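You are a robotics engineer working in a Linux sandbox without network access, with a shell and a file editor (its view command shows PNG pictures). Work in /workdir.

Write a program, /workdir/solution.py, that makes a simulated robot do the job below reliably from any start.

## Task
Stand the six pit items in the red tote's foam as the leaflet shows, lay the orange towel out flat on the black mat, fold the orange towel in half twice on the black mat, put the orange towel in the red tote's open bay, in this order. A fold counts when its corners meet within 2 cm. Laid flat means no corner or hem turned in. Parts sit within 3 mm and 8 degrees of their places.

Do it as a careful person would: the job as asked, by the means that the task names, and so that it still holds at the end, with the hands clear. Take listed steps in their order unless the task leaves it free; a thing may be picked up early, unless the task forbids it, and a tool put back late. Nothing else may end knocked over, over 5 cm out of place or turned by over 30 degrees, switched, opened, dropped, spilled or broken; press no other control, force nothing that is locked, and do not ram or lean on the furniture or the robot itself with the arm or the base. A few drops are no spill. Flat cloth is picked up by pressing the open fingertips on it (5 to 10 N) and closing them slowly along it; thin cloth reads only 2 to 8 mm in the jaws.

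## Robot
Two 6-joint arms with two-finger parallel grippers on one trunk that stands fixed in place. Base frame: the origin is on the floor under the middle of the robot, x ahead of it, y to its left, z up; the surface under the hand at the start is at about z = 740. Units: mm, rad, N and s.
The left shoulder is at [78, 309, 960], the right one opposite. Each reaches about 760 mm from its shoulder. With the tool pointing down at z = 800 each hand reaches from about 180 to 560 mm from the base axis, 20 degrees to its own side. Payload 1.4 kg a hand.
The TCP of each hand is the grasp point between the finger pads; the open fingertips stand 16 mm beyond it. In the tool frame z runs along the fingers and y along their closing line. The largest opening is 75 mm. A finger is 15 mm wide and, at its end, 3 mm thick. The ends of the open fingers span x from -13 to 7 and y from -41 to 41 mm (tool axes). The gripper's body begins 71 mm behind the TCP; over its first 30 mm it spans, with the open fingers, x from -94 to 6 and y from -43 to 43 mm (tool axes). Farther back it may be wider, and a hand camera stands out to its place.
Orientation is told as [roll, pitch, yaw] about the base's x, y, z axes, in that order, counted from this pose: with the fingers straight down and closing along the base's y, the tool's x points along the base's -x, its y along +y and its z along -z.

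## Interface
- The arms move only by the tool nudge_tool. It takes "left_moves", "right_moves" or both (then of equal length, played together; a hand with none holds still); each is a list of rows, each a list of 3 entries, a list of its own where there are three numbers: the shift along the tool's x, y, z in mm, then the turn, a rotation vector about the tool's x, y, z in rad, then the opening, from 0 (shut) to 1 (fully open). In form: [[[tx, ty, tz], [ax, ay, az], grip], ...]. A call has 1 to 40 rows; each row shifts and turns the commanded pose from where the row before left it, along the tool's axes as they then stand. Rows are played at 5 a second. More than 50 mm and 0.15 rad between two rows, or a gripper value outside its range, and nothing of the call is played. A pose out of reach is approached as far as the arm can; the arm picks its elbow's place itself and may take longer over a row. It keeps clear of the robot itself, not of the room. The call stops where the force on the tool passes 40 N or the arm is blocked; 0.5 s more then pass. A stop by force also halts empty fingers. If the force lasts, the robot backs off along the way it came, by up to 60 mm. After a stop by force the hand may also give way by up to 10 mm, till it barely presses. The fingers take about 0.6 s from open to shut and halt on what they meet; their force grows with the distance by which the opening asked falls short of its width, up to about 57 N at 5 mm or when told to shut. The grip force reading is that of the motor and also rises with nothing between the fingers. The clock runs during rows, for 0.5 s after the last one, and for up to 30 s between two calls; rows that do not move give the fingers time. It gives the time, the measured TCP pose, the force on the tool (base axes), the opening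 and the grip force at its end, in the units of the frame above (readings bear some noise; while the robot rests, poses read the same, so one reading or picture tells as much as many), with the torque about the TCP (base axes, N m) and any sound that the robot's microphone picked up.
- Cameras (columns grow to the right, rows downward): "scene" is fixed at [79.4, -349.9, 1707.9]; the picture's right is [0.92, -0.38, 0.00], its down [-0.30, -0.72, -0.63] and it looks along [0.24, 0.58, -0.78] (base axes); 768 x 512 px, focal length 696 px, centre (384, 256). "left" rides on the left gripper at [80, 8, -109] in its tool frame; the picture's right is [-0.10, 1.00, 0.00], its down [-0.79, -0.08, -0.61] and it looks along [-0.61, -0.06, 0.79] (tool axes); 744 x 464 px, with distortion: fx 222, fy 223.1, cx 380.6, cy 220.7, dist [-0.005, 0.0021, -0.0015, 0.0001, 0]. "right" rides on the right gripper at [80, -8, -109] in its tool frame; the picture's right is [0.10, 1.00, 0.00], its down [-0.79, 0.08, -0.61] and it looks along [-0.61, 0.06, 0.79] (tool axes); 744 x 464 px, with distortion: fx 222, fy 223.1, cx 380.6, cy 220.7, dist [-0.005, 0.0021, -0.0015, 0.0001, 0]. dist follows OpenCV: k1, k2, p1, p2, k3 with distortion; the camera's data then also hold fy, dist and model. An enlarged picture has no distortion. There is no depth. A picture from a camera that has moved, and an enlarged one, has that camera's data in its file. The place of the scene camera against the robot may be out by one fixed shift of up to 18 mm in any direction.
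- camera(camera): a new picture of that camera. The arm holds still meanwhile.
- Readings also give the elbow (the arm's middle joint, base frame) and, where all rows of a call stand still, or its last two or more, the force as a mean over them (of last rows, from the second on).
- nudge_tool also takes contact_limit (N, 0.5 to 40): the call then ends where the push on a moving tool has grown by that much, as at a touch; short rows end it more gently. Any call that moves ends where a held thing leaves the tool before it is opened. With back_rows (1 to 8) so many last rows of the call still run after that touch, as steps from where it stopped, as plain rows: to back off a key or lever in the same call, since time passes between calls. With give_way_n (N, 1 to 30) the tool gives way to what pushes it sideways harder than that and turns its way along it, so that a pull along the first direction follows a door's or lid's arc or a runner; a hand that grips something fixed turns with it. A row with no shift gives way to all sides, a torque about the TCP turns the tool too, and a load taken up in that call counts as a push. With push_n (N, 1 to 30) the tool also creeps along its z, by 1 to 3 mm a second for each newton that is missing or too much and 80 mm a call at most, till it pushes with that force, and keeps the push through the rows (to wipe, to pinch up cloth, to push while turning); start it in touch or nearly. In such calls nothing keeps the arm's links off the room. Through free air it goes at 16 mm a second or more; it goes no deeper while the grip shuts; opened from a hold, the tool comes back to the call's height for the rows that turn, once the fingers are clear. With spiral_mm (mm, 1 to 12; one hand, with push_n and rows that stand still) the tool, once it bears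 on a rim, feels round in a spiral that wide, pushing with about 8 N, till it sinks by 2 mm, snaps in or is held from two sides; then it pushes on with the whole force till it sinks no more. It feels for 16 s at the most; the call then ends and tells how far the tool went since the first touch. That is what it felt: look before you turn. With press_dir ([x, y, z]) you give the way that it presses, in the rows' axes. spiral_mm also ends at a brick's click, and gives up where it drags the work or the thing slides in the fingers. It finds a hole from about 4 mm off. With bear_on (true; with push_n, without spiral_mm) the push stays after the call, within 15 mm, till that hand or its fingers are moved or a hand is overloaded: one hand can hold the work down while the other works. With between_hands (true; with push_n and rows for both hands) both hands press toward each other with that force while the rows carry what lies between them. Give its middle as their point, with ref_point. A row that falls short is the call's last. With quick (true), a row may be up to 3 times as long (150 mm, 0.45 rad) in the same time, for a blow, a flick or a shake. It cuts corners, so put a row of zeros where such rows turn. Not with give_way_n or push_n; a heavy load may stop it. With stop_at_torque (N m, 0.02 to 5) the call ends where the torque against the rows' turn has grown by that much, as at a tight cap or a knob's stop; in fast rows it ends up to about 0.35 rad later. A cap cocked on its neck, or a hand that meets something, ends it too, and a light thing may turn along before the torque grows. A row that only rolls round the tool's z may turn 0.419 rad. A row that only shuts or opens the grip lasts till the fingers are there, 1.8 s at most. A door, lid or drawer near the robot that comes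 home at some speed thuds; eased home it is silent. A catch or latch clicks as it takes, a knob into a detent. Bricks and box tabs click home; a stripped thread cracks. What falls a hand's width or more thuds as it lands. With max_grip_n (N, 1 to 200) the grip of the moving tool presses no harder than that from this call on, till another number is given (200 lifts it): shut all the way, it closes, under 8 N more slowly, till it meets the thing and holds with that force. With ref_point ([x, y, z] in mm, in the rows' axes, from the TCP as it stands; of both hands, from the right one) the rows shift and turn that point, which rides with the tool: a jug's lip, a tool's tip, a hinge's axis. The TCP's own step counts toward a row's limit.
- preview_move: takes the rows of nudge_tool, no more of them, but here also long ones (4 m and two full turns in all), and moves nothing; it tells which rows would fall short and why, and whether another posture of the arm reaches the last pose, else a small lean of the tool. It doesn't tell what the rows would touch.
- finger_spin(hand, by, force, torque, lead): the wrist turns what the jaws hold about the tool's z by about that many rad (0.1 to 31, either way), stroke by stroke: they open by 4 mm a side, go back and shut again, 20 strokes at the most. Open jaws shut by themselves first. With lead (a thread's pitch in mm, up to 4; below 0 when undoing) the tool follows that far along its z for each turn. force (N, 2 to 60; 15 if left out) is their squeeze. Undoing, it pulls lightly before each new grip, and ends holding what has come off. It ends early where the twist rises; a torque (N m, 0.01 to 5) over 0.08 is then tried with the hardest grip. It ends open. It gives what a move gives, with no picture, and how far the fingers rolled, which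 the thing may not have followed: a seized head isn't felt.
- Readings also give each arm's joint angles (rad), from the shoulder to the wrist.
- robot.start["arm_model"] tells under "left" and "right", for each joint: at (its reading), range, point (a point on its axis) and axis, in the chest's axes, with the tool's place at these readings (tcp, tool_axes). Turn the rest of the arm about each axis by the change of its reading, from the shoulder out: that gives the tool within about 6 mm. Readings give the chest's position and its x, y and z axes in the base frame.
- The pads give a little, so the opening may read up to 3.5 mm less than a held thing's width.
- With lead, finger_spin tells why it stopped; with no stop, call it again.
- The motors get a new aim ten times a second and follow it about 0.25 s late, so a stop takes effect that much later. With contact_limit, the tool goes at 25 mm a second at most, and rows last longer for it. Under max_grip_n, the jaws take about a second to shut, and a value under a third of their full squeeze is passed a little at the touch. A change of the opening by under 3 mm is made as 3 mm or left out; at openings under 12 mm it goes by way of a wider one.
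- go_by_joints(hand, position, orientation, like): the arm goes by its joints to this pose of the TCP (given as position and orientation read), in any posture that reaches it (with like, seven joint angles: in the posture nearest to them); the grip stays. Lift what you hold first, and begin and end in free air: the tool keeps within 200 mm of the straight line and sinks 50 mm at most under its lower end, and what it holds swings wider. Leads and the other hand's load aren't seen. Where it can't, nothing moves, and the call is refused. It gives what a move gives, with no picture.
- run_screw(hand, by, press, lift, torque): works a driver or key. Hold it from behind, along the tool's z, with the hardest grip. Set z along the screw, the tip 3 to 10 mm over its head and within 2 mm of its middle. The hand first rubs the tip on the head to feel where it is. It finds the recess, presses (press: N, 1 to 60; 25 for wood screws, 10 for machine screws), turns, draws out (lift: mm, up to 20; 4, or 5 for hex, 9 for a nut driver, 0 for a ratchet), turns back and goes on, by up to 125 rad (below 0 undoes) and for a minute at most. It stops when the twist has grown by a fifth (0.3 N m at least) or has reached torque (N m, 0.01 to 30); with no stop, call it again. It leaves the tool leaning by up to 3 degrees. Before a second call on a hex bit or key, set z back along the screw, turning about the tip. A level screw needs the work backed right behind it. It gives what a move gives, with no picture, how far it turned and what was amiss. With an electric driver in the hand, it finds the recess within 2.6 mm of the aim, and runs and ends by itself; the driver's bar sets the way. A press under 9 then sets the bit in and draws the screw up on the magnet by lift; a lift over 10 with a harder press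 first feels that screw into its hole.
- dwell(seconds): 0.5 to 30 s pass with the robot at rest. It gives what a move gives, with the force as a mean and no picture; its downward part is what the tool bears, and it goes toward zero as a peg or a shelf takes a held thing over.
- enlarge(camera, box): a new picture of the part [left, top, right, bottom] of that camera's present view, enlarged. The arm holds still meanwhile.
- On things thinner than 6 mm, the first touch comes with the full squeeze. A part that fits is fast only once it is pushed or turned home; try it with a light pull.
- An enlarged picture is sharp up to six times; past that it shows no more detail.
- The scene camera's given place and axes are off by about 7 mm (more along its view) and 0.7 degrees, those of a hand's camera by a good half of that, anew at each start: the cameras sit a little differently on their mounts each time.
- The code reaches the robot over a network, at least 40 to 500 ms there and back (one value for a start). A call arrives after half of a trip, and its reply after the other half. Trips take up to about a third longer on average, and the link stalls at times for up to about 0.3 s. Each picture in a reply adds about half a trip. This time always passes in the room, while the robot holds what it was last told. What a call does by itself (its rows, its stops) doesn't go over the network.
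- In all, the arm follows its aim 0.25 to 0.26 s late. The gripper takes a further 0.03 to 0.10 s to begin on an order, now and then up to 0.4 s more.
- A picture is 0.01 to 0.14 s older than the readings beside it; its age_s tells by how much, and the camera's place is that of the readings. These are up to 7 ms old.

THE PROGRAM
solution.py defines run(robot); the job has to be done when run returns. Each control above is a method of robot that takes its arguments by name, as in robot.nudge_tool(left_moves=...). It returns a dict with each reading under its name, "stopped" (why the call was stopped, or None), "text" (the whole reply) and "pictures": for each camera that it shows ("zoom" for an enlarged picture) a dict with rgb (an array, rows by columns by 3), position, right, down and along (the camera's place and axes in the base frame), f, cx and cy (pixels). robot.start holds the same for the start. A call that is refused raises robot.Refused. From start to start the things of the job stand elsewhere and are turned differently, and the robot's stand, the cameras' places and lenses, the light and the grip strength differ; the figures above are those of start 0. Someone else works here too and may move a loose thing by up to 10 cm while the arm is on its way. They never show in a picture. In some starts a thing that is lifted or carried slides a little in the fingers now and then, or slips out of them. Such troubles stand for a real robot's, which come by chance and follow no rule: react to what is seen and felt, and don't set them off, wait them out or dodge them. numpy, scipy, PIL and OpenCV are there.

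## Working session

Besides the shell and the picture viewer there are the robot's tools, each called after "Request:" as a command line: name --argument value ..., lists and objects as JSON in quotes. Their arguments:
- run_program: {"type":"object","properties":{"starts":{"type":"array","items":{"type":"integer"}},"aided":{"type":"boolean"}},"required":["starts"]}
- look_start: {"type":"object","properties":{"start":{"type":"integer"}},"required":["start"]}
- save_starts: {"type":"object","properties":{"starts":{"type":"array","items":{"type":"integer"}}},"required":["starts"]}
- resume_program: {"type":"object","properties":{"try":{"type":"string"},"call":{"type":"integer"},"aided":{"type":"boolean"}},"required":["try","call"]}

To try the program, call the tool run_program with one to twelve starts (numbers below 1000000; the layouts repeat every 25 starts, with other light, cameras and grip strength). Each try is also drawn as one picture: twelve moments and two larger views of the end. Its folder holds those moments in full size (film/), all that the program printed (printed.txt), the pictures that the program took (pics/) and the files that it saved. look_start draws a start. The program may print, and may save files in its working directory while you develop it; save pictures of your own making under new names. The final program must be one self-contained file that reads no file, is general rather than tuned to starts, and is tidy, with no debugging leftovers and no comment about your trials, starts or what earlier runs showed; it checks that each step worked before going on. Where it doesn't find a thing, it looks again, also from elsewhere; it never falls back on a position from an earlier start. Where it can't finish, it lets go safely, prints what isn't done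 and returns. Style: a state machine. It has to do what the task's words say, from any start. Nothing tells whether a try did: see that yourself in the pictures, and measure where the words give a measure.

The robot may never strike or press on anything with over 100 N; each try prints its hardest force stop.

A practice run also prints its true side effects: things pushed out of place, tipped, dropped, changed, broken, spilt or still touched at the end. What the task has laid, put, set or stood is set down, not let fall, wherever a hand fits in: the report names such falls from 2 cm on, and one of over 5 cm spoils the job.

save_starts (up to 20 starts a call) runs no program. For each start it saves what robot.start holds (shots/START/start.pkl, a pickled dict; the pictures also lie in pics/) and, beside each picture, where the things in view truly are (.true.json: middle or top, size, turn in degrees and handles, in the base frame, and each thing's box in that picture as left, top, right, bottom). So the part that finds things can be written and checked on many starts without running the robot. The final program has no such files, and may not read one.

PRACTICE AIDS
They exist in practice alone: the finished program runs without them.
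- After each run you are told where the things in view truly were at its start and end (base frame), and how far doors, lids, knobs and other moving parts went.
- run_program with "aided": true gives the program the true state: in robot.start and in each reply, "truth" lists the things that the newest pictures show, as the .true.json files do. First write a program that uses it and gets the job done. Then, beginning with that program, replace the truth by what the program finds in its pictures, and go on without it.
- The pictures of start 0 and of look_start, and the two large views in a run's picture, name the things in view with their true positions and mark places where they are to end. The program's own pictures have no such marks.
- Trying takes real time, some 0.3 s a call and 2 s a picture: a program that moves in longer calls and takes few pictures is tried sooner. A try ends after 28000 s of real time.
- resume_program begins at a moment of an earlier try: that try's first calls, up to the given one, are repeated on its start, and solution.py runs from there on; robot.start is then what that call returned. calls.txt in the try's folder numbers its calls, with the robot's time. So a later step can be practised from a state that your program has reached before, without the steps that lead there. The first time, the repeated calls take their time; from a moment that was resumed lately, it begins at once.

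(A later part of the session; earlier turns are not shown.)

Request:
run_program --starts '[215,220,200,204,206,213,212,214,201,202,203,216]' --aided true

```text
start 215: the program ran to its end; ended at 1873 s after 863 calls; force stops 0; side effects: none; picture: runs/091_start215/film.png
truly, at the start (base frame, mm): yellow oil bottle middle [396.0, 13.0, 781.0], turned -159.0 degrees; blue cleaner bottle middle [287.0, 155.0, 778.0], turned 130.0 degrees; clear wheel tube middle [504.0, 9.0, 766.0], turned -54.0 degrees; green battery tin middle [305.0, -3.0, 759.0], turned 90.0 degrees; purple step gauge middle [400.0, 111.0, 756.0], turned -40.0 degrees; pink grease pot middle [321.0, 73.0, 759.0], turned -103.0 degrees; orange towel middle [351.0, 302.0, 768.0], its own corners [[266.0, 341.0, 745.0], [369.0, 232.0, 745.0], [288.0, 283.0, 767.0], [444.0, 395.0, 745.0]], 22% lying open; black mat top [385.0, 210.0, 742.0], turned -90.0 degrees; red tote's open bay top [421.0, -180.0, 744.0], turned -90.0 degrees; black motor box middle [290.0, -420.0, 758.0], turned 7.0 degrees; shipping label middle [458.0, -455.0, 815.0], turned -90.0 degrees; yellow wheel box middle [298.0, -495.0, 755.0], turned -4.0 degrees; white shell box middle [345.0, -580.0, 774.0], turned 0.0 degrees; label feeder middle [496.0, -455.0, 777.0], turned -90.0 degrees; red tote middle [375.0, -180.0, 754.0], turned -90.0 degrees; brown carton left bottom flap middle [295.0, -725.0, 748.0], turned to 0.0 degrees (shut 90.0, open 0.0)
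truly, at the end (base frame, mm): yellow oil bottle middle [257.0, -92.0, 793.0], turned -162.0 degrees; blue cleaner bottle middle [254.0, -142.0, 790.0], turned 98.0 degrees; clear wheel tube middle [252.0, -196.0, 778.0], turned -106.0 degrees; green battery tin middle [250.0, -262.0, 771.0], turned 87.0 degrees; purple step gauge middle [296.0, -151.0, 768.0], turned -92.0 degrees; pink grease pot middle [293.0, -246.0, 771.0], turned -157.0 degrees; orange towel middle [369.0, 212.0, 745.0], its own corners [[506.0, 409.0, 750.0], [500.0, 11.0, 751.0], [228.0, 24.0, 745.0], [233.0, 409.0, 746.0]], 100% lying open; black mat top [385.0, 210.0, 742.0], turned -90.0 degrees; red tote's open bay top [420.0, -191.0, 744.0], turned -92.0 degrees; red tote middle [373.0, -189.0, 754.0], turned -92.0 degrees
truly, parts that move: brown carton left bottom flap turns from 90 (shut) to 0 (open) degrees: 0 at the start, 0 to 0 on the way, 0 at the end; second window handle turns from 0 (shut) to 90 (open) degrees: 0 at the start, 0 to 0 on the way, 0 at the end
Setback: the purple step gauge sits badly in the fingers.
Setback: the left arm fell short (stopped in row 4 (left hand): the held thing left the tool; the commanded pose is now the measured one).
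Setback: the left arm fell short (stopped in row 4 (left hand): the held thing left the tool; the commanded pose is now the measured one).
Setback: the corners of the fold do not meet.
Setback: the towel is not all in the bay.
Setback: the corners of the fold do not meet.
Not done: lay the towel flat; fold the towel; fold the towel again; put the towel in the bay.
real 3910 s

start 220: the program ran to its end; ended at 1187 s after 672 calls; force stops 0; side effects: none; picture: runs/091_start220/film.png
truly, at the start (base frame, mm): yellow oil bottle middle [543.0, -394.0, 781.0], turned -125.0 degrees; blue cleaner bottle middle [448.0, -311.0, 778.0], turned -6.0 degrees; clear wheel tube middle [299.0, -308.0, 766.0], turned 149.0 degrees; green battery tin middle [365.0, -380.0, 759.0], turned -121.0 degrees; purple step gauge middle [352.0, -235.0, 756.0], turned -132.0 degrees; pink grease pot middle [437.0, -438.0, 759.0], turned 127.0 degrees; orange towel middle [524.0, -179.0, 767.0], its own corners [[483.0, -95.0, 745.0], [493.0, -245.0, 745.0], [463.0, -153.0, 766.0], [659.0, -166.0, 754.0]], 22% lying open; black mat top [491.0, -265.0, 742.0], turned -135.0 degrees; red tote's open bay top [241.0, -567.0, 744.0], turned -135.0 degrees; red tote middle [209.0, -534.0, 754.0], turned -135.0 degrees; pit kit leaflet middle [559.0, -622.0, 873.0], turned -144.0 degrees
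truly, at the end (base frame, mm): yellow oil bottle middle [196.0, -419.0, 793.0], turned 159.0 degrees; blue cleaner bottle middle [159.0, -454.0, 790.0], turned -81.0 degrees; clear wheel tube middle [121.0, -492.0, 778.0], turned 75.0 degrees; purple step gauge middle [184.0, -489.0, 768.0], turned -136.0 degrees; pink grease pot middle [116.0, -554.0, 771.0], turned 66.0 degrees; orange towel middle [243.0, -593.0, 755.0], its own corners [[259.0, -478.0, 752.0], [261.0, -473.0, 763.0], [248.0, -483.0, 765.0], [254.0, -481.0, 747.0]], 26% lying open; black mat top [491.0, -265.0, 742.0], turned -135.0 degrees; red tote's open bay top [246.0, -602.0, 744.0], turned -136.0 degrees; red tote middle [213.0, -569.0, 754.0], turned -136.0 degrees; pit kit leaflet middle [559.0, -622.0, 873.0], turned -144.0 degrees; shipping label middle [73.0, -787.0, 815.0], turned -135.0 degrees; black motor box middle [-21.0, -643.0, 758.0], turned -38.0 degrees; label feeder middle [100.0, -814.0, 777.0], turned -135.0 degrees; yellow wheel box middle [-69.0, -702.0, 755.0], turned -49.0 degrees
truly, parts that move: brown carton left bottom flap turns from 90 (shut) to 0 (open) degrees: 0 at the start, 0 to 0 on the way, 0 at the end; brown carton left top flap turns from 90 (shut) to 0 (open) degrees: 0 at the start, 0 to 0 on the way, 0 at the end
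Setback: the tote did not follow.
Setback: the right hand does not hold the towel.
The pit kit is packed.
real 2833 s

start 200: the program ran to its end; ended at 829 s after 487 calls; force stops 0; side effects: none; picture: runs/091_start200/film.png
truly, at the start (base frame, mm): yellow oil bottle middle [277.0, 306.0, 781.0], turned 70.0 degrees; blue cleaner bottle middle [281.0, 365.0, 778.0], turned -3.0 degrees; clear wheel tube middle [353.0, 208.0, 766.0], turned -60.0 degrees; green battery tin middle [374.0, 275.0, 759.0], turned 177.0 degrees; purple step gauge middle [484.0, 342.0, 756.0], turned -124.0 degrees; pink grease pot middle [277.0, 222.0, 759.0], turned 105.0 degrees; orange towel middle [374.0, 512.0, 767.0], its own corners [[292.0, 547.0, 745.0], [391.0, 441.0, 745.0], [310.0, 493.0, 765.0], [466.0, 610.0, 750.0]], 22% lying open; black mat top [385.0, 410.0, 742.0], turned -90.0 degrees; red tote's open bay top [421.0, 20.0, 744.0], turned -90.0 degrees; shipping label middle [458.0, -255.0, 815.0], turned -90.0 degrees; white shell box middle [345.0, -380.0, 774.0], turned 0.0 degrees; label feeder middle [496.0, -255.0, 777.0], turned -90.0 degrees; yellow wheel box middle [298.0, -295.0, 755.0], turned -4.0 degrees; black motor box middle [290.0, -220.0, 758.0], turned 7.0 degrees; brown carton left wall middle [380.0, -525.0, 748.0], turned to 2.0 degrees (shut 90.0, open 0.0); brown carton left top flap middle [465.0, -525.0, 748.0], turned to 0.0 degrees (shut 90.0, open 0.0)
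truly, at the end (base frame, mm): clear wheel tube middle [262.0, 8.0, 778.0], turned -105.0 degrees; green battery tin middle [262.0, -57.0, 771.0], turned 90.0 degrees; purple step gauge middle [303.0, 56.0, 768.0], turned -90.0 degrees; pink grease pot middle [303.0, -38.0, 771.0], turned 52.0 degrees; orange towel middle [440.0, 18.0, 756.0], its own corners [[387.0, 111.0, 770.0], [385.0, 119.0, 747.0], [390.0, 122.0, 753.0], [393.0, 125.0, 769.0]], 27% lying open; red tote's open bay top [428.0, 21.0, 744.0], turned -90.0 degrees; pit kit leaflet middle [678.0, 169.0, 873.0], turned -95.0 degrees; red tote middle [381.0, 21.0, 754.0], turned -90.0 degrees; white shell box middle [345.0, -380.0, 774.0], turned 0.0 degrees; yellow wheel box middle [298.0, -295.0, 755.0], turned -4.0 degrees; black motor box middle [290.0, -220.0, 758.0], turned 7.0 degrees; brown carton left bottom flap middle [295.0, -525.0, 748.0], turned to 0.0 degrees (shut 90.0, open 0.0); brown carton front bottom flap middle [291.0, -560.0, 742.0], turned to 0.0 degrees (shut 90.0, open 0.0); shipping label middle [458.0, -255.0, 815.0], turned -90.0 degrees; brown carton left wall middle [380.0, -525.0, 748.0], turned to 2.0 degrees (shut 90.0, open 0.0); label feeder middle [496.0, -255.0, 777.0], turned -90.0 degrees
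truly, parts that move: brown carton left wall turns from 90 (shut) to 0 (open) degrees: 2 at the start, 2 to 2 on the way, 2 at the end; brown carton left top flap turns from 90 (shut) to 0 (open) degrees: 0 at the start, 0 to 0 on the way, 0 at the end; brown carton left bottom flap turns from 90 (shut) to 0 (open) degrees: 0 at the start, 0 to 0 on the way, 0 at the end; brown carton front bottom flap turns from 90 (shut) to 0 (open) degrees: 0 at the start, 0 to 0 on the way, 0 at the end; brown carton front top flap turns from 90 (shut) to 0 (open) degrees: 0 at the start, 0 to 0 on the way, 0 at the end; second window handle turns from 0 (shut) to 90 (open) degrees: 0 at the start, 0 to 0 on the way, 0 at the end
The pit kit is packed.
real 1926 s

start 204: the program ran to its end; ended at 1784 s after 857 calls; force stops 0; side effects: none; picture: runs/091_start204/film.png
truly, at the start (base frame, mm): yellow oil bottle middle [398.0, 262.0, 781.0], turned 93.0 degrees; blue cleaner bottle middle [275.0, 307.0, 778.0], turned -126.0 degrees; clear wheel tube middle [500.0, 234.0, 766.0], turned -123.0 degrees; green battery tin middle [432.0, 339.0, 759.0], turned 46.0 degrees; purple step gauge middle [295.0, 365.0, 756.0], turned 3.0 degrees; pink grease pot middle [347.0, 231.0, 759.0], turned -23.0 degrees; orange towel middle [374.0, 512.0, 767.0], its own corners [[292.0, 547.0, 745.0], [391.0, 441.0, 745.0], [310.0, 493.0, 765.0], [466.0, 610.0, 750.0]], 22% lying open; black mat top [385.0, 410.0, 742.0], turned -90.0 degrees; red tote's open bay top [421.0, 20.0, 744.0], turned -90.0 degrees; shipping label middle [458.0, -255.0, 815.0], turned -90.0 degrees; white shell box middle [345.0, -380.0, 774.0], turned 0.0 degrees; label feeder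 middle [496.0, -255.0, 777.0], turned -90.0 degrees; yellow wheel box middle [298.0, -295.0, 755.0], turned -4.0 degrees; black motor box middle [290.0, -220.0, 758.0], turned 7.0 degrees; brown carton left wall middle [380.0, -525.0, 748.0], turned to 2.0 degrees (shut 90.0, open 0.0); brown carton left top flap middle [465.0, -525.0, 748.0], turned to 0.0 degrees (shut 90.0, open 0.0)
truly, at the end (base frame, mm): yellow oil bottle middle [276.0, 126.0, 793.0], turned 82.0 degrees; blue cleaner bottle middle [276.0, 76.0, 790.0], turned -170.0 degrees; clear wheel tube middle [269.0, 28.0, 779.0], turned -155.0 degrees; green battery tin middle [277.0, -44.0, 771.0], turned -90.0 degrees; purple step gauge middle [318.0, 69.0, 768.0], turned -89.0 degrees; pink grease pot middle [320.0, -25.0, 771.0], turned -111.0 degrees; orange towel middle [450.0, 34.0, 756.0], its own corners [[385.0, 107.0, 747.0], [410.0, 147.0, 747.0], [421.0, 157.0, 749.0], [413.0, 130.0, 766.0]], 29% lying open; black mat top [385.0, 410.0, 742.0], turned -90.0 degrees; red tote's open bay top [443.0, 35.0, 744.0], turned -90.0 degrees; red tote middle [397.0, 35.0, 754.0], turned -90.0 degrees; pit kit leaflet middle [677.0, 166.0, 873.0], turned -87.0 degrees; white shell box middle [345.0, -380.0, 774.0], turned 0.0 degrees; yellow wheel box middle [298.0, -295.0, 755.0], turned -4.0 degrees; brown carton left bottom flap middle [295.0, -525.0, 748.0], turned to 0.0 degrees (shut 90.0, open 0.0); black motor box middle [290.0, -220.0, 758.0], turned 7.0 degrees; brown carton front bottom flap middle [291.0, -560.0, 742.0], turned to 0.0 degrees (shut 90.0, open 0.0)
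truly, parts that move: brown carton left wall turns from 90 (shut) to 0 (open) degrees: 2 at the start, 2 to 2 on the way, 2 at the end; brown carton left top flap turns from 90 (shut) to 0 (open) degrees: 0 at the start, 0 to 0 on the way, 0 at the end; brown carton left bottom flap turns from 90 (shut) to 0 (open) degrees: 0 at the start, 0 to 0 on the way, 0 at the end; brown carton front bottom flap turns from 90 (shut) to 0 (open) degrees: 0 at the start, 0 to 0 on the way, 0 at the end; second window handle turns from 0 (shut) to 90 (open) degrees: 0 at the start, 0 to 0 on the way, 0 at the end; brown carton front top flap turns from 90 (shut) to 0 (open) degrees: 0 at the start, 0 to 0 on the way, 0 at the end; brown carton back bottom flap turns from 90 (shut) to 0 (open) degrees: 0 at the start, 0 to 0 on the way, 0 at the end; brown carton back wall turns from 90 (shut) to 0 (open) degrees: 178 at the start, 178 to 178 on the way, 178 at the end
Setback: the corners of the fold do not meet.
Setback: the towel is not all in the bay.
Setback: the towel has been moved.
Setback: the towel has been moved.
Setback: the left hand does not hold the towel.
Setback: the towel has been moved.
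Setback: the left hand does not hold the towel.
The pit kit is packed.
real 3847 s

start 206: the program ran to its end; ended at 1424 s after 693 calls; force stops 0; side effects: none; picture: runs/091_start206/film.png
truly, at the start (base frame, mm): yellow oil bottle middle [468.0, -137.0, 781.0], turned 44.0 degrees; blue cleaner bottle middle [479.0, -77.0, 778.0], turned -105.0 degrees; clear wheel tube middle [402.0, -82.0, 766.0], turned -17.0 degrees; green battery tin middle [443.0, -27.0, 759.0], turned -45.0 degrees; purple step gauge middle [341.0, -36.0, 756.0], turned 45.0 degrees; pink grease pot middle [556.0, -104.0, 759.0], turned -19.0 degrees; orange towel middle [626.0, 98.0, 767.0], its own corners [[593.0, 181.0, 745.0], [589.0, 35.0, 745.0], [568.0, 129.0, 765.0], [761.0, 102.0, 750.0]], 22% lying open; black mat top [562.0, 18.0, 742.0], turned -135.0 degrees; red tote's open bay top [312.0, -284.0, 744.0], turned -135.0 degrees; red tote middle [279.0, -251.0, 754.0], turned -135.0 degrees; pit kit leaflet middle [575.0, -389.0, 873.0], turned -131.0 degrees; shipping label middle [144.0, -504.0, 815.0], turned -135.0 degrees; label feeder middle [171.0, -531.0, 777.0], turned -135.0 degrees
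truly, at the end (base frame, mm): yellow oil bottle middle [288.0, -115.0, 793.0], turned 178.0 degrees; blue cleaner bottle middle [252.0, -151.0, 790.0], turned -90.0 degrees; clear wheel tube middle [215.0, -189.0, 778.0], turned -35.0 degrees; green battery tin middle [169.0, -236.0, 771.0], turned 45.0 degrees; purple step gauge middle [278.0, -186.0, 768.0], turned -135.0 degrees; pink grease pot middle [211.0, -253.0, 771.0], turned 101.0 degrees; orange towel middle [329.0, -305.0, 756.0], its own corners [[369.0, -189.0, 751.0], [351.0, -196.0, 763.0], [351.0, -199.0, 770.0], [355.0, -191.0, 747.0]], 27% lying open; black mat top [562.0, 18.0, 742.0], turned -135.0 degrees; red tote's open bay top [341.0, -298.0, 744.0], turned -135.0 degrees; red tote middle [308.0, -266.0, 754.0], turned -135.0 degrees; shipping label middle [144.0, -504.0, 815.0], turned -135.0 degrees; label feeder middle [171.0, -531.0, 777.0], turned -135.0 degrees; pit kit leaflet middle [575.0, -389.0, 873.0], turned -131.0 degrees; white shell box middle [-25.0, -513.0, 774.0], turned -45.0 degrees
The pit kit is packed.
real 3091 s

start 213: the program ran to its end; ended at 1675 s after 1046 calls; force stops 0; side effects: none; picture: runs/091_start213/film.png
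truly, at the start (base frame, mm): yellow oil bottle middle [401.0, -118.0, 781.0], turned -67.0 degrees; blue cleaner bottle middle [475.0, -156.0, 778.0], turned -69.0 degrees; clear wheel tube middle [430.0, -251.0, 766.0], turned -56.0 degrees; green battery tin middle [634.0, -163.0, 759.0], turned -132.0 degrees; purple step gauge middle [498.0, -80.0, 756.0], turned 131.0 degrees; pink grease pot middle [486.0, -276.0, 759.0], turned 135.0 degrees; orange towel middle [626.0, -44.0, 767.0], its own corners [[593.0, 39.0, 745.0], [589.0, -106.0, 745.0], [568.0, -13.0, 765.0], [761.0, -40.0, 750.0]], 22% lying open; black mat top [562.0, -124.0, 742.0], turned -135.0 degrees; red tote's open bay top [312.0, -425.0, 744.0], turned -135.0 degrees; red tote middle [279.0, -392.0, 754.0], turned -135.0 degrees; black motor box middle [50.0, -502.0, 758.0], turned -38.0 degrees
truly, at the end (base frame, mm): yellow oil bottle middle [288.0, -256.0, 793.0], turned -82.0 degrees; orange towel middle [543.0, -194.0, 766.0], its own corners [[509.0, -195.0, 745.0], [511.0, -78.0, 754.0], [657.0, -152.0, 747.0], [519.0, -260.0, 745.0]], 23% lying open; black mat top [562.0, -124.0, 742.0], turned -135.0 degrees; red tote's open bay top [339.0, -439.0, 744.0], turned -135.0 degrees; second window handle middle [687.0, 343.0, 1277.0], turned to 0.0 degrees (shut 0.0, open 90.0)
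truly, parts that move: second window handle turns from 0 (shut) to 90 (open) degrees: 0 at the start, 0 to 0 on the way, 0 at the end
Setback: the towel has been moved.
Setback: the corners of the fold do not meet.
Setback: the corners of the fold do not meet.
Not done: lay the towel flat; fold the towel; fold the towel again; put the towel in the bay.
real 3944 s

start 212: the program ran to its end; ended at 850 s after 521 calls; force stops 0; side effects: pit towel is still touched; picture: runs/091_start212/film.png
truly, at the start (base frame, mm): yellow oil bottle middle [522.0, 83.0, 781.0], turned -64.0 degrees; blue cleaner bottle middle [415.0, 115.0, 778.0], turned -91.0 degrees; clear wheel tube middle [547.0, 0.0, 766.0], turned -122.0 degrees; green battery tin middle [401.0, 41.0, 759.0], turned 177.0 degrees; purple step gauge middle [373.0, -43.0, 757.0], turned 172.0 degrees; pink grease pot middle [657.0, 134.0, 759.0], turned -145.0 degrees; orange towel middle [544.0, 270.0, 767.0], its own corners [[461.0, 312.0, 745.0], [560.0, 198.0, 745.0], [480.0, 254.0, 768.0], [639.0, 365.0, 753.0]], 22% lying open; black mat top [535.0, 160.0, 742.0], turned -90.0 degrees; red tote's open bay top [571.0, -230.0, 744.0], turned -90.0 degrees; red tote middle [525.0, -230.0, 754.0], turned -90.0 degrees
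truly, at the end (base frame, mm): yellow oil bottle middle [408.0, -134.0, 793.0], turned -94.0 degrees; blue cleaner bottle middle [409.0, -184.0, 790.0], turned -18.0 degrees; clear wheel tube middle [402.0, -246.0, 780.0], turned -126.0 degrees; green battery tin middle [409.0, -305.0, 771.0], turned 90.0 degrees; purple step gauge middle [451.0, -191.0, 768.0], turned -90.0 degrees; pink grease pot middle [449.0, -286.0, 771.0], turned 139.0 degrees; orange towel middle [197.0, -396.0, 737.0], its own corners [[279.0, -380.0, 761.0], [216.0, -369.0, 502.0], [194.0, -461.0, 605.0], [172.0, -406.0, 987.0]], 12% lying open; black mat top [535.0, 160.0, 742.0], turned -90.0 degrees; red tote's open bay top [575.0, -227.0, 744.0], turned -90.0 degrees; black motor box middle [440.0, -470.0, 758.0], turned 7.0 degrees; yellow wheel box middle [448.0, -545.0, 755.0], turned -4.0 degrees; red tote middle [528.0, -227.0, 754.0], turned -90.0 degrees; white shell box middle [495.0, -630.0, 774.0], turned 0.0 degrees
truly, parts that move: second window sash turns from 0 (shut) to 80 (open) degrees: 0 at the start, 0 to 0 on the way, 0 at the end
Setback: the yellow oil bottle is not seated.
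Setback: the towel is not in sight.
Setback: the towel is not in sight.
Setback: the towel is not in sight.
Setback: the towel is not in sight.
Setback: the towel is not in sight.
Setback: the towel is not in sight.
Setback: the towel is not in sight.
Setback: the towel is not in sight.
Setback: the towel is not in sight.
Setback: the towel is not in sight.
Setback: the towel is not in sight.
Setback: the towel is not in sight.
Setback: the towel is not in sight.
Setback: the towel is not in sight.
Setback: the towel is not in sight.
Setback: the towel is not in sight.
Setback: the towel is not in sight.
Setback: the towel is not in sight.
Setback: the towel is not in sight.
Setback: the towel is not in sight.
Setback: the towel is not in sight.
Setback: the towel is not in sight.
Setback: the towel is not in sight.
Setback: the towel is not in sight.
Setback: the towel is not in sight.
Setback: the towel is not in sight.
Setback: the towel is not in sight.
Setback: the towel is not in sight.
Setback: the towel is not in sight.
Setback: the towel is not in sight.
Setback: the towel is not in sight.
Setback: the towel is not in sight.
Setback: the towel is not in sight.
Setback: the towel is not in sight.
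Setback: the towel is not in sight.
Setback: the towel is not in sight.
Setback: the towel is not in sight.
Setback: the towel is not in sight.
Setback: the towel is not in sight.
Setback: the towel is not in sight.
Not done: fold the towel again; put the towel in the bay.
real 1918 s

start 214: the program ran to its end; ended at 692 s after 463 calls; force stops 0; side effects: none; picture: runs/091_start214/film.png
truly, at the start (base frame, mm): yellow oil bottle middle [531.0, 49.0, 781.0], turned 57.0 degrees; blue cleaner bottle middle [443.0, 7.0, 778.0], turned 1.0 degrees; clear wheel tube middle [421.0, 168.0, 766.0], turned 63.0 degrees; green battery tin middle [557.0, 152.0, 759.0], turned -42.0 degrees; purple step gauge middle [338.0, 11.0, 756.0], turned 28.0 degrees; pink grease pot middle [446.0, 85.0, 759.0], turned -35.0 degrees; orange towel middle [488.0, 307.0, 767.0], its own corners [[401.0, 343.0, 745.0], [510.0, 238.0, 745.0], [424.0, 279.0, 765.0], [575.0, 411.0, 750.0]], 22% lying open; black mat top [485.0, 210.0, 742.0], turned -90.0 degrees; red tote's open bay top [521.0, -180.0, 744.0], turned -90.0 degrees; black motor box middle [390.0, -420.0, 758.0], turned 7.0 degrees; yellow wheel box middle [398.0, -495.0, 755.0], turned -4.0 degrees; white shell box middle [445.0, -580.0, 774.0], turned 0.0 degrees; shipping label middle [558.0, -455.0, 815.0], turned -90.0 degrees; red tote middle [475.0, -180.0, 754.0], turned -90.0 degrees; label feeder middle [596.0, -455.0, 777.0], turned -90.0 degrees; brown carton left bottom flap middle [395.0, -725.0, 748.0], turned to 0.0 degrees (shut 90.0, open 0.0)
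truly, at the end (base frame, mm): yellow oil bottle middle [360.0, -96.0, 793.0], turned -123.0 degrees; blue cleaner bottle middle [362.0, -146.0, 790.0], turned -14.0 degrees; green battery tin middle [362.0, -266.0, 771.0], turned -90.0 degrees; purple step gauge middle [403.0, -153.0, 768.0], turned -90.0 degrees; pink grease pot middle [403.0, -247.0, 771.0], turned -70.0 degrees; orange towel middle [530.0, -210.0, 756.0], its own corners [[475.0, -110.0, 747.0], [470.0, -118.0, 767.0], [476.0, -108.0, 761.0], [475.0, -108.0, 753.0]], 26% lying open; black mat top [485.0, 210.0, 742.0], turned -90.0 degrees; red tote's open bay top [528.0, -186.0, 744.0], turned -90.0 degrees; red tote middle [482.0, -187.0, 754.0], turned -90.0 degrees; pit kit leaflet middle [768.0, -100.0, 873.0], turned -93.0 degrees; shipping label middle [558.0, -455.0, 815.0], turned -90.0 degrees; label feeder middle [596.0, -455.0, 777.0], turned -90.0 degrees
truly, parts that move: brown carton left bottom flap turns from 90 (shut) to 0 (open) degrees: 0 at the start, 0 to 0 on the way, 0 at the end; second window sash turns from 0 (shut) to 80 (open) degrees: 0 at the start, 0 to 0 on the way, 0 at the end
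The pit kit is packed.
real 1498 s

start 201: the program ran to its end; ended at 952 s after 504 calls; force stops 0; side effects: none; picture: runs/091_start201/film.png
truly, at the start (base frame, mm): yellow oil bottle middle [413.0, 93.0, 781.0], turned 48.0 degrees; blue cleaner bottle middle [525.0, 49.0, 778.0], turned -31.0 degrees; clear wheel tube middle [455.0, 0.0, 766.0], turned -134.0 degrees; green battery tin middle [492.0, 180.0, 759.0], turned -11.0 degrees; purple step gauge middle [408.0, 18.0, 756.0], turned -91.0 degrees; pink grease pot middle [289.0, 36.0, 759.0], turned -20.0 degrees; orange towel middle [433.0, 266.0, 767.0], its own corners [[349.0, 308.0, 745.0], [451.0, 195.0, 745.0], [368.0, 248.0, 761.0], [529.0, 362.0, 749.0]], 22% lying open; black mat top [435.0, 160.0, 742.0], turned -90.0 degrees; red tote's open bay top [471.0, -230.0, 744.0], turned -90.0 degrees; red tote middle [425.0, -230.0, 754.0], turned -90.0 degrees
truly, at the end (base frame, mm): yellow oil bottle middle [304.0, -139.0, 793.0], turned 111.0 degrees; blue cleaner bottle middle [304.0, -190.0, 790.0], turned -61.0 degrees; clear wheel tube middle [305.0, -243.0, 778.0], turned -162.0 degrees; green battery tin middle [304.0, -309.0, 771.0], turned 90.0 degrees; purple step gauge middle [347.0, -197.0, 768.0], turned -90.0 degrees; pink grease pot middle [347.0, -291.0, 771.0], turned -79.0 degrees; orange towel middle [466.0, -237.0, 756.0], its own corners [[392.0, -159.0, 766.0], [395.0, -146.0, 747.0], [397.0, -142.0, 752.0], [397.0, -141.0, 761.0]], 27% lying open; black mat top [435.0, 160.0, 742.0], turned -90.0 degrees; red tote's open bay top [471.0, -231.0, 744.0], turned -90.0 degrees; red tote middle [425.0, -231.0, 754.0], turned -90.0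 degrees; shipping label middle [508.0, -505.0, 815.0], turned -90.0 degrees; label feeder middle [546.0, -505.0, 777.0], turned -90.0 degrees; black motor box middle [340.0, -470.0, 758.0], turned 7.0 degrees; yellow wheel box middle [348.0, -545.0, 755.0], turned -4.0 degrees; pit kit leaflet middle [790.0, -152.0, 873.0], turned -96.0 degrees; white shell box middle [395.0, -630.0, 774.0], turned 0.0 degrees
Setback: the left arm fell short (stopped in row 6 (right hand): the held thing left the tool; the commanded pose is now the measured one).
The pit kit is packed.
real 2078 s

start 202: the program ran to its end; ended at 841 s after 534 calls; force stops 1, the hardest at 40 N; side effects: none; picture: runs/091_start202/film.png
truly, at the start (base frame, mm): yellow oil bottle middle [331.0, 49.0, 781.0], turned -98.0 degrees; blue cleaner bottle middle [533.0, 77.0, 778.0], turned 140.0 degrees; clear wheel tube middle [435.0, 94.0, 766.0], turned -50.0 degrees; green battery tin middle [536.0, 157.0, 759.0], turned -40.0 degrees; purple step gauge middle [372.0, 60.0, 756.0], turned -88.0 degrees; pink grease pot middle [284.0, -58.0, 759.0], turned 54.0 degrees; orange towel middle [460.0, 268.0, 768.0], its own corners [[373.0, 310.0, 745.0], [477.0, 198.0, 745.0], [396.0, 250.0, 769.0], [551.0, 367.0, 746.0]], 22% lying open; black mat top [435.0, 160.0, 742.0], turned -90.0 degrees; red tote's open bay top [471.0, -230.0, 744.0], turned -90.0 degrees; black motor box middle [340.0, -470.0, 758.0], turned 7.0 degrees; yellow wheel box middle [348.0, -545.0, 755.0], turned -4.0 degrees; shipping label middle [508.0, -505.0, 815.0], turned -90.0 degrees; red tote middle [425.0, -230.0, 754.0], turned -90.0 degrees; white shell box middle [395.0,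 -630.0, 774.0], turned 0.0 degrees; label feeder middle [546.0, -505.0, 777.0], turned -90.0 degrees; brown carton left bottom flap middle [345.0, -775.0, 748.0], turned to 0.0 degrees (shut 90.0, open 0.0)
truly, at the end (base frame, mm): yellow oil bottle middle [305.0, -135.0, 793.0], turned -126.0 degrees; blue cleaner bottle middle [304.0, -186.0, 790.0], turned 106.0 degrees; clear wheel tube middle [304.0, -240.0, 778.0], turned -64.0 degrees; green battery tin middle [303.0, -305.0, 771.0], turned 89.0 degrees; purple step gauge middle [346.0, -193.0, 768.0], turned -91.0 degrees; pink grease pot middle [346.0, -287.0, 771.0], turned 12.0 degrees; orange towel middle [478.0, -229.0, 756.0], its own corners [[415.0, -146.0, 767.0], [417.0, -126.0, 747.0], [419.0, -123.0, 752.0], [416.0, -139.0, 761.0]], 27% lying open; black mat top [435.0, 160.0, 742.0], turned -90.0 degrees; red tote's open bay top [470.0, -229.0, 744.0], turned -91.0 degrees; red tote middle [424.0, -229.0, 754.0], turned -91.0 degrees; shipping label middle [508.0, -505.0, 815.0], turned -90.0 degrees; label feeder middle [546.0, -505.0, 777.0], turned -90.0 degrees; black motor box middle [340.0, -470.0, 758.0], turned 7.0 degrees; pit kit leaflet middle [797.0, -78.0, 873.0], turned -89.0 degrees; yellow wheel box middle [348.0, -545.0, 755.0], turned -4.0 degrees; white shell box middle [395.0, -630.0, 774.0], turned 0.0 degrees
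truly, parts that move: brown carton left bottom flap turns from 90 (shut) to 0 (open) degrees: 0 at the start, 0 to 0 on the way, 0 at the end
Setback: the purple step gauge sits badly in the fingers.
Setback: the fingers did not get the towel's end.
The pit kit is packed.
real 1875 s

start 203: the program ran to its end; ended at 787 s after 480 calls; force stops 0; side effects: none; picture: runs/091_start203/film.png
truly, at the start (base frame, mm): yellow oil bottle middle [509.0, 101.0, 781.0], turned -39.0 degrees; blue cleaner bottle middle [441.0, 123.0, 778.0], turned 15.0 degrees; clear wheel tube middle [567.0, 47.0, 766.0], turned -61.0 degrees; green battery tin middle [307.0, 168.0, 759.0], turned 118.0 degrees; purple step gauge middle [334.0, -5.0, 756.0], turned 116.0 degrees; pink grease pot middle [354.0, 104.0, 759.0], turned -4.0 degrees; orange towel middle [467.0, 226.0, 769.0], its own corners [[385.0, 270.0, 745.0], [477.0, 152.0, 745.0], [413.0, 222.0, 804.0], [565.0, 315.0, 745.0]], 21% lying open; black mat top [435.0, 160.0, 742.0], turned -90.0 degrees; red tote's open bay top [471.0, -230.0, 744.0], turned -90.0 degrees; red tote middle [425.0, -230.0, 754.0], turned -90.0 degrees
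truly, at the end (base frame, mm): yellow oil bottle middle [305.0, -137.0, 793.0], turned -113.0 degrees; blue cleaner bottle middle [305.0, -186.0, 790.0], turned -162.0 degrees; clear wheel tube middle [305.0, -240.0, 778.0], turned -105.0 degrees; green battery tin middle [305.0, -306.0, 771.0], turned -90.0 degrees; purple step gauge middle [348.0, -194.0, 768.0], turned -90.0 degrees; pink grease pot middle [348.0, -289.0, 771.0], turned -58.0 degrees; orange towel middle [465.0, -239.0, 756.0], its own corners [[399.0, -146.0, 747.0], [398.0, -153.0, 768.0], [401.0, -143.0, 758.0], [400.0, -143.0, 752.0]], 26% lying open; black mat top [435.0, 160.0, 742.0], turned -90.0 degrees; red tote's open bay top [472.0, -230.0, 744.0], turned -90.0 degrees; red tote middle [425.0, -230.0, 754.0], turned -90.0 degrees; shipping label middle [508.0, -505.0, 815.0], turned -90.0 degrees; label feeder middle [546.0, -505.0, 777.0], turned -90.0 degrees; pit kit leaflet middle [739.0, -163.0, 873.0], turned -87.0 degrees
truly, parts that move: second window sash turns from 0 (shut) to 80 (open) degrees: 0 at the start, 0 to 0 on the way, 0 at the end
Setback: the left hand does not get the towel's corner.
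The pit kit is packed.
real 1711 s

start 216: the program ran to its end; ended at 861 s after 509 calls; force stops 0; side effects: none; picture: runs/091_start216/film.png
truly, at the start (base frame, mm): yellow oil bottle middle [346.0, 80.0, 781.0], turned -104.0 degrees; blue cleaner bottle middle [276.0, 79.0, 778.0], turned -88.0 degrees; clear wheel tube middle [483.0, 92.0, 766.0], turned -55.0 degrees; green battery tin middle [337.0, 1.0, 759.0], turned 77.0 degrees; purple step gauge middle [430.0, 30.0, 756.0], turned 14.0 degrees; pink grease pot middle [539.0, 39.0, 759.0], turned 101.0 degrees; orange towel middle [495.0, 248.0, 767.0], its own corners [[408.0, 285.0, 745.0], [515.0, 178.0, 745.0], [431.0, 226.0, 767.0], [586.0, 346.0, 753.0]], 22% lying open; black mat top [435.0, 160.0, 742.0], turned -90.0 degrees; red tote's open bay top [471.0, -230.0, 744.0], turned -90.0 degrees; red tote middle [425.0, -230.0, 754.0], turned -90.0 degrees
truly, at the end (base frame, mm): yellow oil bottle middle [305.0, -139.0, 793.0], turned -166.0 degrees; blue cleaner bottle middle [305.0, -189.0, 790.0], turned -120.0 degrees; clear wheel tube middle [304.0, -243.0, 778.0], turned -101.0 degrees; green battery tin middle [306.0, -310.0, 771.0], turned -90.0 degrees; purple step gauge middle [347.0, -197.0, 768.0], turned -90.0 degrees; pink grease pot middle [347.0, -290.0, 771.0], turned -10.0 degrees; orange towel middle [467.0, -236.0, 755.0], its own corners [[394.0, -142.0, 747.0], [397.0, -160.0, 762.0], [405.0, -139.0, 760.0], [392.0, -141.0, 753.0]], 27% lying open; black mat top [435.0, 160.0, 742.0], turned -90.0 degrees; red tote's open bay top [472.0, -231.0, 744.0], turned -90.0 degrees; red tote middle [425.0, -231.0, 754.0], turned -90.0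 degrees; shipping label middle [508.0, -505.0, 815.0], turned -90.0 degrees; label feeder middle [546.0, -505.0, 777.0], turned -90.0 degrees; black motor box middle [340.0, -470.0, 758.0], turned 7.0 degrees; yellow wheel box middle [348.0, -545.0, 755.0], turned -4.0 degrees; pit kit leaflet middle [735.0, -128.0, 873.0], turned -86.0 degrees; white shell box middle [395.0, -630.0, 774.0], turned 0.0 degrees
truly, parts that move: second window sash turns from 0 (shut) to 80 (open) degrees: 0 at the start, 0 to 0 on the way, 0 at the end
Setback: the pink grease pot is not where it was seen.
Setback: the right arm fell short (stopped in row 1 (right hand): the held thing left the tool; the commanded pose is now the measured one).
Setback: the left arm fell short (stopped in row 13 (right hand): the held thing left the tool; the commanded pose is now the measured one).
The pit kit is packed.
real 1939 s
```

```bash
cd /workdir/dev; for r in ../runs/091_*; do echo "== $r"; grep -E "GAP|Setback" $r/log.txt | uniq | cut -c1-130 | head -22; done; ./W 091 | cut -c1-400
```

```text
== ../runs/091_start200
   GAP survey pairs [[2, 16, 5], [18, 9, 1]] at [ -73. -209.    4.]
   GAP survey 14 [[9, 6, 7], [8, 12, 23], [7, 2, 25]] at [-74. 172.   3.]
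  ESTGAP 17.04
   GAP survey 15 [[5, 3, 6], [8, 6, 22], [2, -8, 23]] at [   0. -291.    5.]
== ../runs/091_start201
Setback: the left arm fell short (stopped in row 6 (right hand): the held thing left the tool; the commanded pose is now the measu
   GAP survey pairs [[-3, 12, 7], [5, 6, 3]] at [ -87. -182.    3.]
   GAP survey 11 [[4, 8, 5], [6, 10, 17], [3, 1, 21]] at [-81. 204.   3.]
  ESTGAP 11.26
   GAP survey 18 [[2, 4, 5], [2, 5, 14], [-3, -13, 19]] at [ -40. -306.    5.]
== ../runs/091_start202
Setback: the purple step gauge sits badly in the fingers.
   GAP survey pairs [[-5, 10, 5], [3, -2, 8]] at [ -43. -199.    3.]
Setback: the fingers did not get the towel's end.
   GAP survey pairs [[-6, 11, 5], [3, -2, 8]] at [ -45. -198.    3.]
   GAP survey 14 [[3, 4, 5], [1, -4, 16], [4, -10, 22]] at [-53. 194.   3.]
  ESTGAP 14.27
   GAP survey 23 [[2, 3, 5], [-1, -13, 14], [-2, -20, 20]] at [ -18. -286.    5.]
== ../runs/091_start203
Setback: the left hand does not get the towel's corner.
   GAP survey pairs [[-3, 14, 15], [1, 5, 9]] at [ -64. -205.    4.]
   GAP survey 6 [[1, 5, 4], [1, 5, 10], [2, -1, 24]] at [-84. 172.   3.]
  ESTGAP 7.85
   GAP survey 10 [[1, 3, 5], [2, 3, 11], [-1, -7, 21]] at [ -36. -306.    5.]
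== ../runs/091_start204
   GAP survey pairs [[8, 28, 4], [18, 15, -8]] at [ -84. -189.    7.]
   GAP survey 24 [[-19, -16, 5], [-10, -14, 16], [-3, -5, 19]] at [-49. 206.   3.]
  ESTGAP 25.98
Setback: the corners of the fold do not meet.
   GAP survey pairs [[22, 19, 3], [10, 0, 16]] at [ -69. -211.    6.]
   GAP survey 16 [[10, 5, 4], [15, -7, 18], [7, -6, 26]] at [-71. 170.   3.]
  ESTGAP 10.44
   GAP survey 21 [[10, 3, 6], [8, -15, 13], [-2, -15, 21]] at [   8. -291.    5.]
Setback: the towel is not all in the bay.
   GAP survey 21 [[10, 3, 6], [8, -15, 13], [-2, -15, 21]] at [   8. -291.    5.]
Setback: the towel has been moved.
   GAP survey 21 [[10, 3, 6], [8, -15, 13], [-2, -15, 21]] at [   8. -291.    5.]
Setback: the towel has been moved.
   GAP survey 21 [[10, 3, 6], [8, -15, 13], [-2, -15, 21]] at [   8. -291.    5.]
Setback: the left hand does not hold the towel.
   GAP survey 21 [[10, 3, 6], [9, -15, 13], [-2, -15, 20]] at [  13. -259.    5.]
Setback: the towel has been moved.
   GAP survey 21 [[10, 3, 6], [9, -15, 13], [-2, -15, 20]] at [  13. -259.    5.]
Setback: the left hand does not hold the towel.
   GAP survey 20 [[10, 3, 6], [8, -14, 13], [-2, -14, 21]] at [  22. -269.    5.]
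   GAP survey 61 [[25, 40, 0], [36, 50, 2], [28, 23, 19]] at [   0. -303.    5.]
== ../runs/091_start206
   GAP survey pairs [[-2, 15, 8], [9, 8, 0]] at [-105. -182.    3.]
   GAP survey 14 [[-10, -9, 0], [-8, -9, 18], [-3, -14, 29]] at [-73. 206.   3.]
  ESTGAP 16.4
   GAP survey 20 [[9, 11, 4], [1, -7, 16], [3, -9, 23]] at [   1. -294.    5.]
== ../runs/091_start212
Setback: the yellow oil bottle is not seated.
Setback: the towel is not in sight.
== ../runs/091_start213
   GAP survey pairs [[1, 16, 10], [14, 10, -4]] at [-157. -173.    3.]
Setback: the towel has been moved.
   GAP survey pairs [[1, 16, 10], [14, 10, -4]] at [-157. -173.    3.]
   GAP survey 17 [[14, 11, 1], [14, 6, 16], [13, 4, 22]] at [-141.  203.    6.]
  ESTGAP 22.48
Setback: the corners of the fold do not meet.
   GAP survey pairs [[-3, 16, 2], [8, 9, 6]] at [-145. -177.    6.]
   GAP survey 14 [[9, 11, 4], [8, 8, 15], [9, 7, 22]] at [-157.  198.    3.]
  ESTGAP 19.76
Setback: the corners of the fold do not meet.
== ../runs/091_start214
   GAP survey pairs [[-4, 7, 6], [-1, -7, 10]] at [ -66. -212.    3.]
   GAP survey 9 [[-1, -1, 6], [0, 2, 15], [-3, -7, 22]] at [-102.  170.    3.]
  ESTGAP 9.36
   GAP survey 11 [[0, 2, 6], [1, 2, 14], [-5, -8, 20]] at [ -10. -320.    5.]
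== ../runs/091_start215
Setback: the purple step gauge sits badly in the fingers.
Setback: the left arm fell short (stopped in row 4 (left hand): the held thing left the tool; the commanded pose is now the measur
   GAP survey pairs [[-2, 0, 5], [-9, -5, 3]] at [   1. -199.    3.]
   GAP survey 23 [[-8, -6, 5], [-1, 2, 18], [-2, 17, 19]] at [  1. 180.   3.]
  ESTGAP 23.01
Setback: the corners of the fold do not meet.
   GAP survey pairs [[-2, 1, 6], [-10, -5, 8]] at [ -25. -189.    4.]
   GAP survey 20 [[-9, -5, 4], [0, 13, 16], [-1, -3, 22]] at [-22. 191.   3.]
  ESTGAP 19.34
   GAP survey 15 [[-7, 0, 5], [0, 14, 16], [-1, -1, 21]] at [ -45. -352.    5.]
Setback: the towel is not all in the bay.
   GAP survey 15 [[-7, 0, 5], [0, 14, 16], [-1, -1, 21]] at [ -45. -352.    5.]
Setback: the corners of the fold do not meet.
== ../runs/091_start216
Setback: the pink grease pot is not where it was seen.
Setback: the right arm fell short (stopped in row 1 (right hand): the held thing left the tool; the commanded pose is now the meas
Setback: the left arm fell short (stopped in row 13 (right hand): the held thing left the tool; the commanded pose is now the meas
   GAP survey pairs [[-1, 9, 5], [1, 2, 8]] at [ -63. -204.    4.]
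   GAP survey 10 [[0, 4, 6], [6, 8, 13], [2, 0, 18]] at [-82. 181.   3.]
  ESTGAP 11.35
   GAP survey 22 [[-2, 1, 6], [11, 3, 13], [3, -18, 15]] at [ -41. -302.    5.]
== ../runs/091_start220
Setback: the tote did not follow.
   GAP survey pairs [[1, 6, 6], [1, 0, 6]] at [-135. -162.    4.]
   GAP survey 14 [[2, 4, 5], [2, 10, 18], [1, -4, 19]] at [-136.  228.    3.]
  ESTGAP 14.16
Setback: the right hand does not hold the towel.
   GAP survey 14 [[1, 3, 5], [2, 10, 18], [1, -4, 19]] at [-136.  228.    3.]
   GAP survey 16 [[2, 5, 5], [-1, 10, 16], [-3, -6, 18]] at [ -15. -320.    5.]
200: .22 T .44 T .43 T .35 P338 .57 P378 .65 P334L .93 P319L .95 FOLD .47 .23 STOW .23 
201: .23 T .41 T .49 P394 .86 P234 .84 P336 <left arm fell short (stopped> T .52 P331L .91 P327L .96 FOLD .48 .23 STOW .24 
202: .24 T .50 P381 .55 P220 .98 P327L .94 FOLD .47 <fingers did not get the towe> .47 .23 STOW .20 
203: .24 T <left hand does not get the t> .23 T .37 T .32 T .55 P330 .78 P324L .96 FOLD .47 .22 STOW .24 
204: .23 T .38 P349 .69 P227 .58 P328 .68 P320L .96 FOLD .49 .25 <corners of the fold do not m> T .31 T .45 T .43 T .70 P316 .83 T .44 T .40 P335 .81 P307 .82 P332L .95 FOLD .49 .24 STOW .26 <towel is not all in the bay.> .26 STOW <towel has been moved.> .26 STOW <towel has been moved.> .26 STOW <left hand does not hold the > .26 STOW <towel has been moved.> .26 STOW <left hand does not hold the >
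206: .24 T .40 P281 .35 T .46 T .42 P220 .83 P432 .51 P303 .70 P249 .63 T .37 P410 .41 P224 .76 P319 .95 P337L .96 FOLD .48 .24 STOW .22 
212: .24 T .40 T .48 P310 .91 P328L .95 FOLD <towel is not in sight.> <towel is not in sight.> <towel is not in sight.> <towel is not in sight.> <towel is not in sight.> <towel is not in sight.> <towel is not in sight.> <towel is not in sight.> <towel is not in sight.> <towel is not in sight.> <towel is not in sight.> <towel is not in sight.> <towel is not in sight.> <towel is not in sight.> <towe
213: .22 T .46 T .51 P191 .38 T .44 T .50 P334 .81 T .47 P332 .80 T .55 T .64 P458 .63 P205L .96 P209L .97 FOLD .45 <towel has been moved.> .48 .26 <corners of the fold do not m> T .45 P296 .68 T .42 T .50 P450 .60 P322 .92 P243L .96 FOLD .47 .24 <corners of the fold do not m> T .59 P408 .63 P240
214: .24 T .37 T .62 T .55 P451 .63 P339L .96 FOLD .47 .23 STOW .09 
215: .22 T .52 T <left arm fell short (stopped> .38 T .45 P315 .56 T .35 T .37 P389 .45 P150 .85 P378 .95 T .52 T .49 P310 .96 P332L .96 FOLD .47 .23 <corners of the fold do not m> T .47 P337L .97 FOLD .48 .24 STOW .22 <towel is not all in the bay.> .22 <corners of the fold do not m> T .45 P338 .75 P322L 
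216: .24 T .44 P326L .63 P334L .67 <left arm fell short (stopped> T .43 P333 .96 P323L .97 FOLD .47 .23 STOW .24 
220: .22 T .39 T .48 P397 .65 P417 .43 T .42 P431 .52 T .49 T .40 T .42 P300 .52 P316 .70 T .55 P457 .62 P229L .94 P224L .96 FOLD .47 .23 STOW <right hand does not hold the> .23 STOW .21 
```

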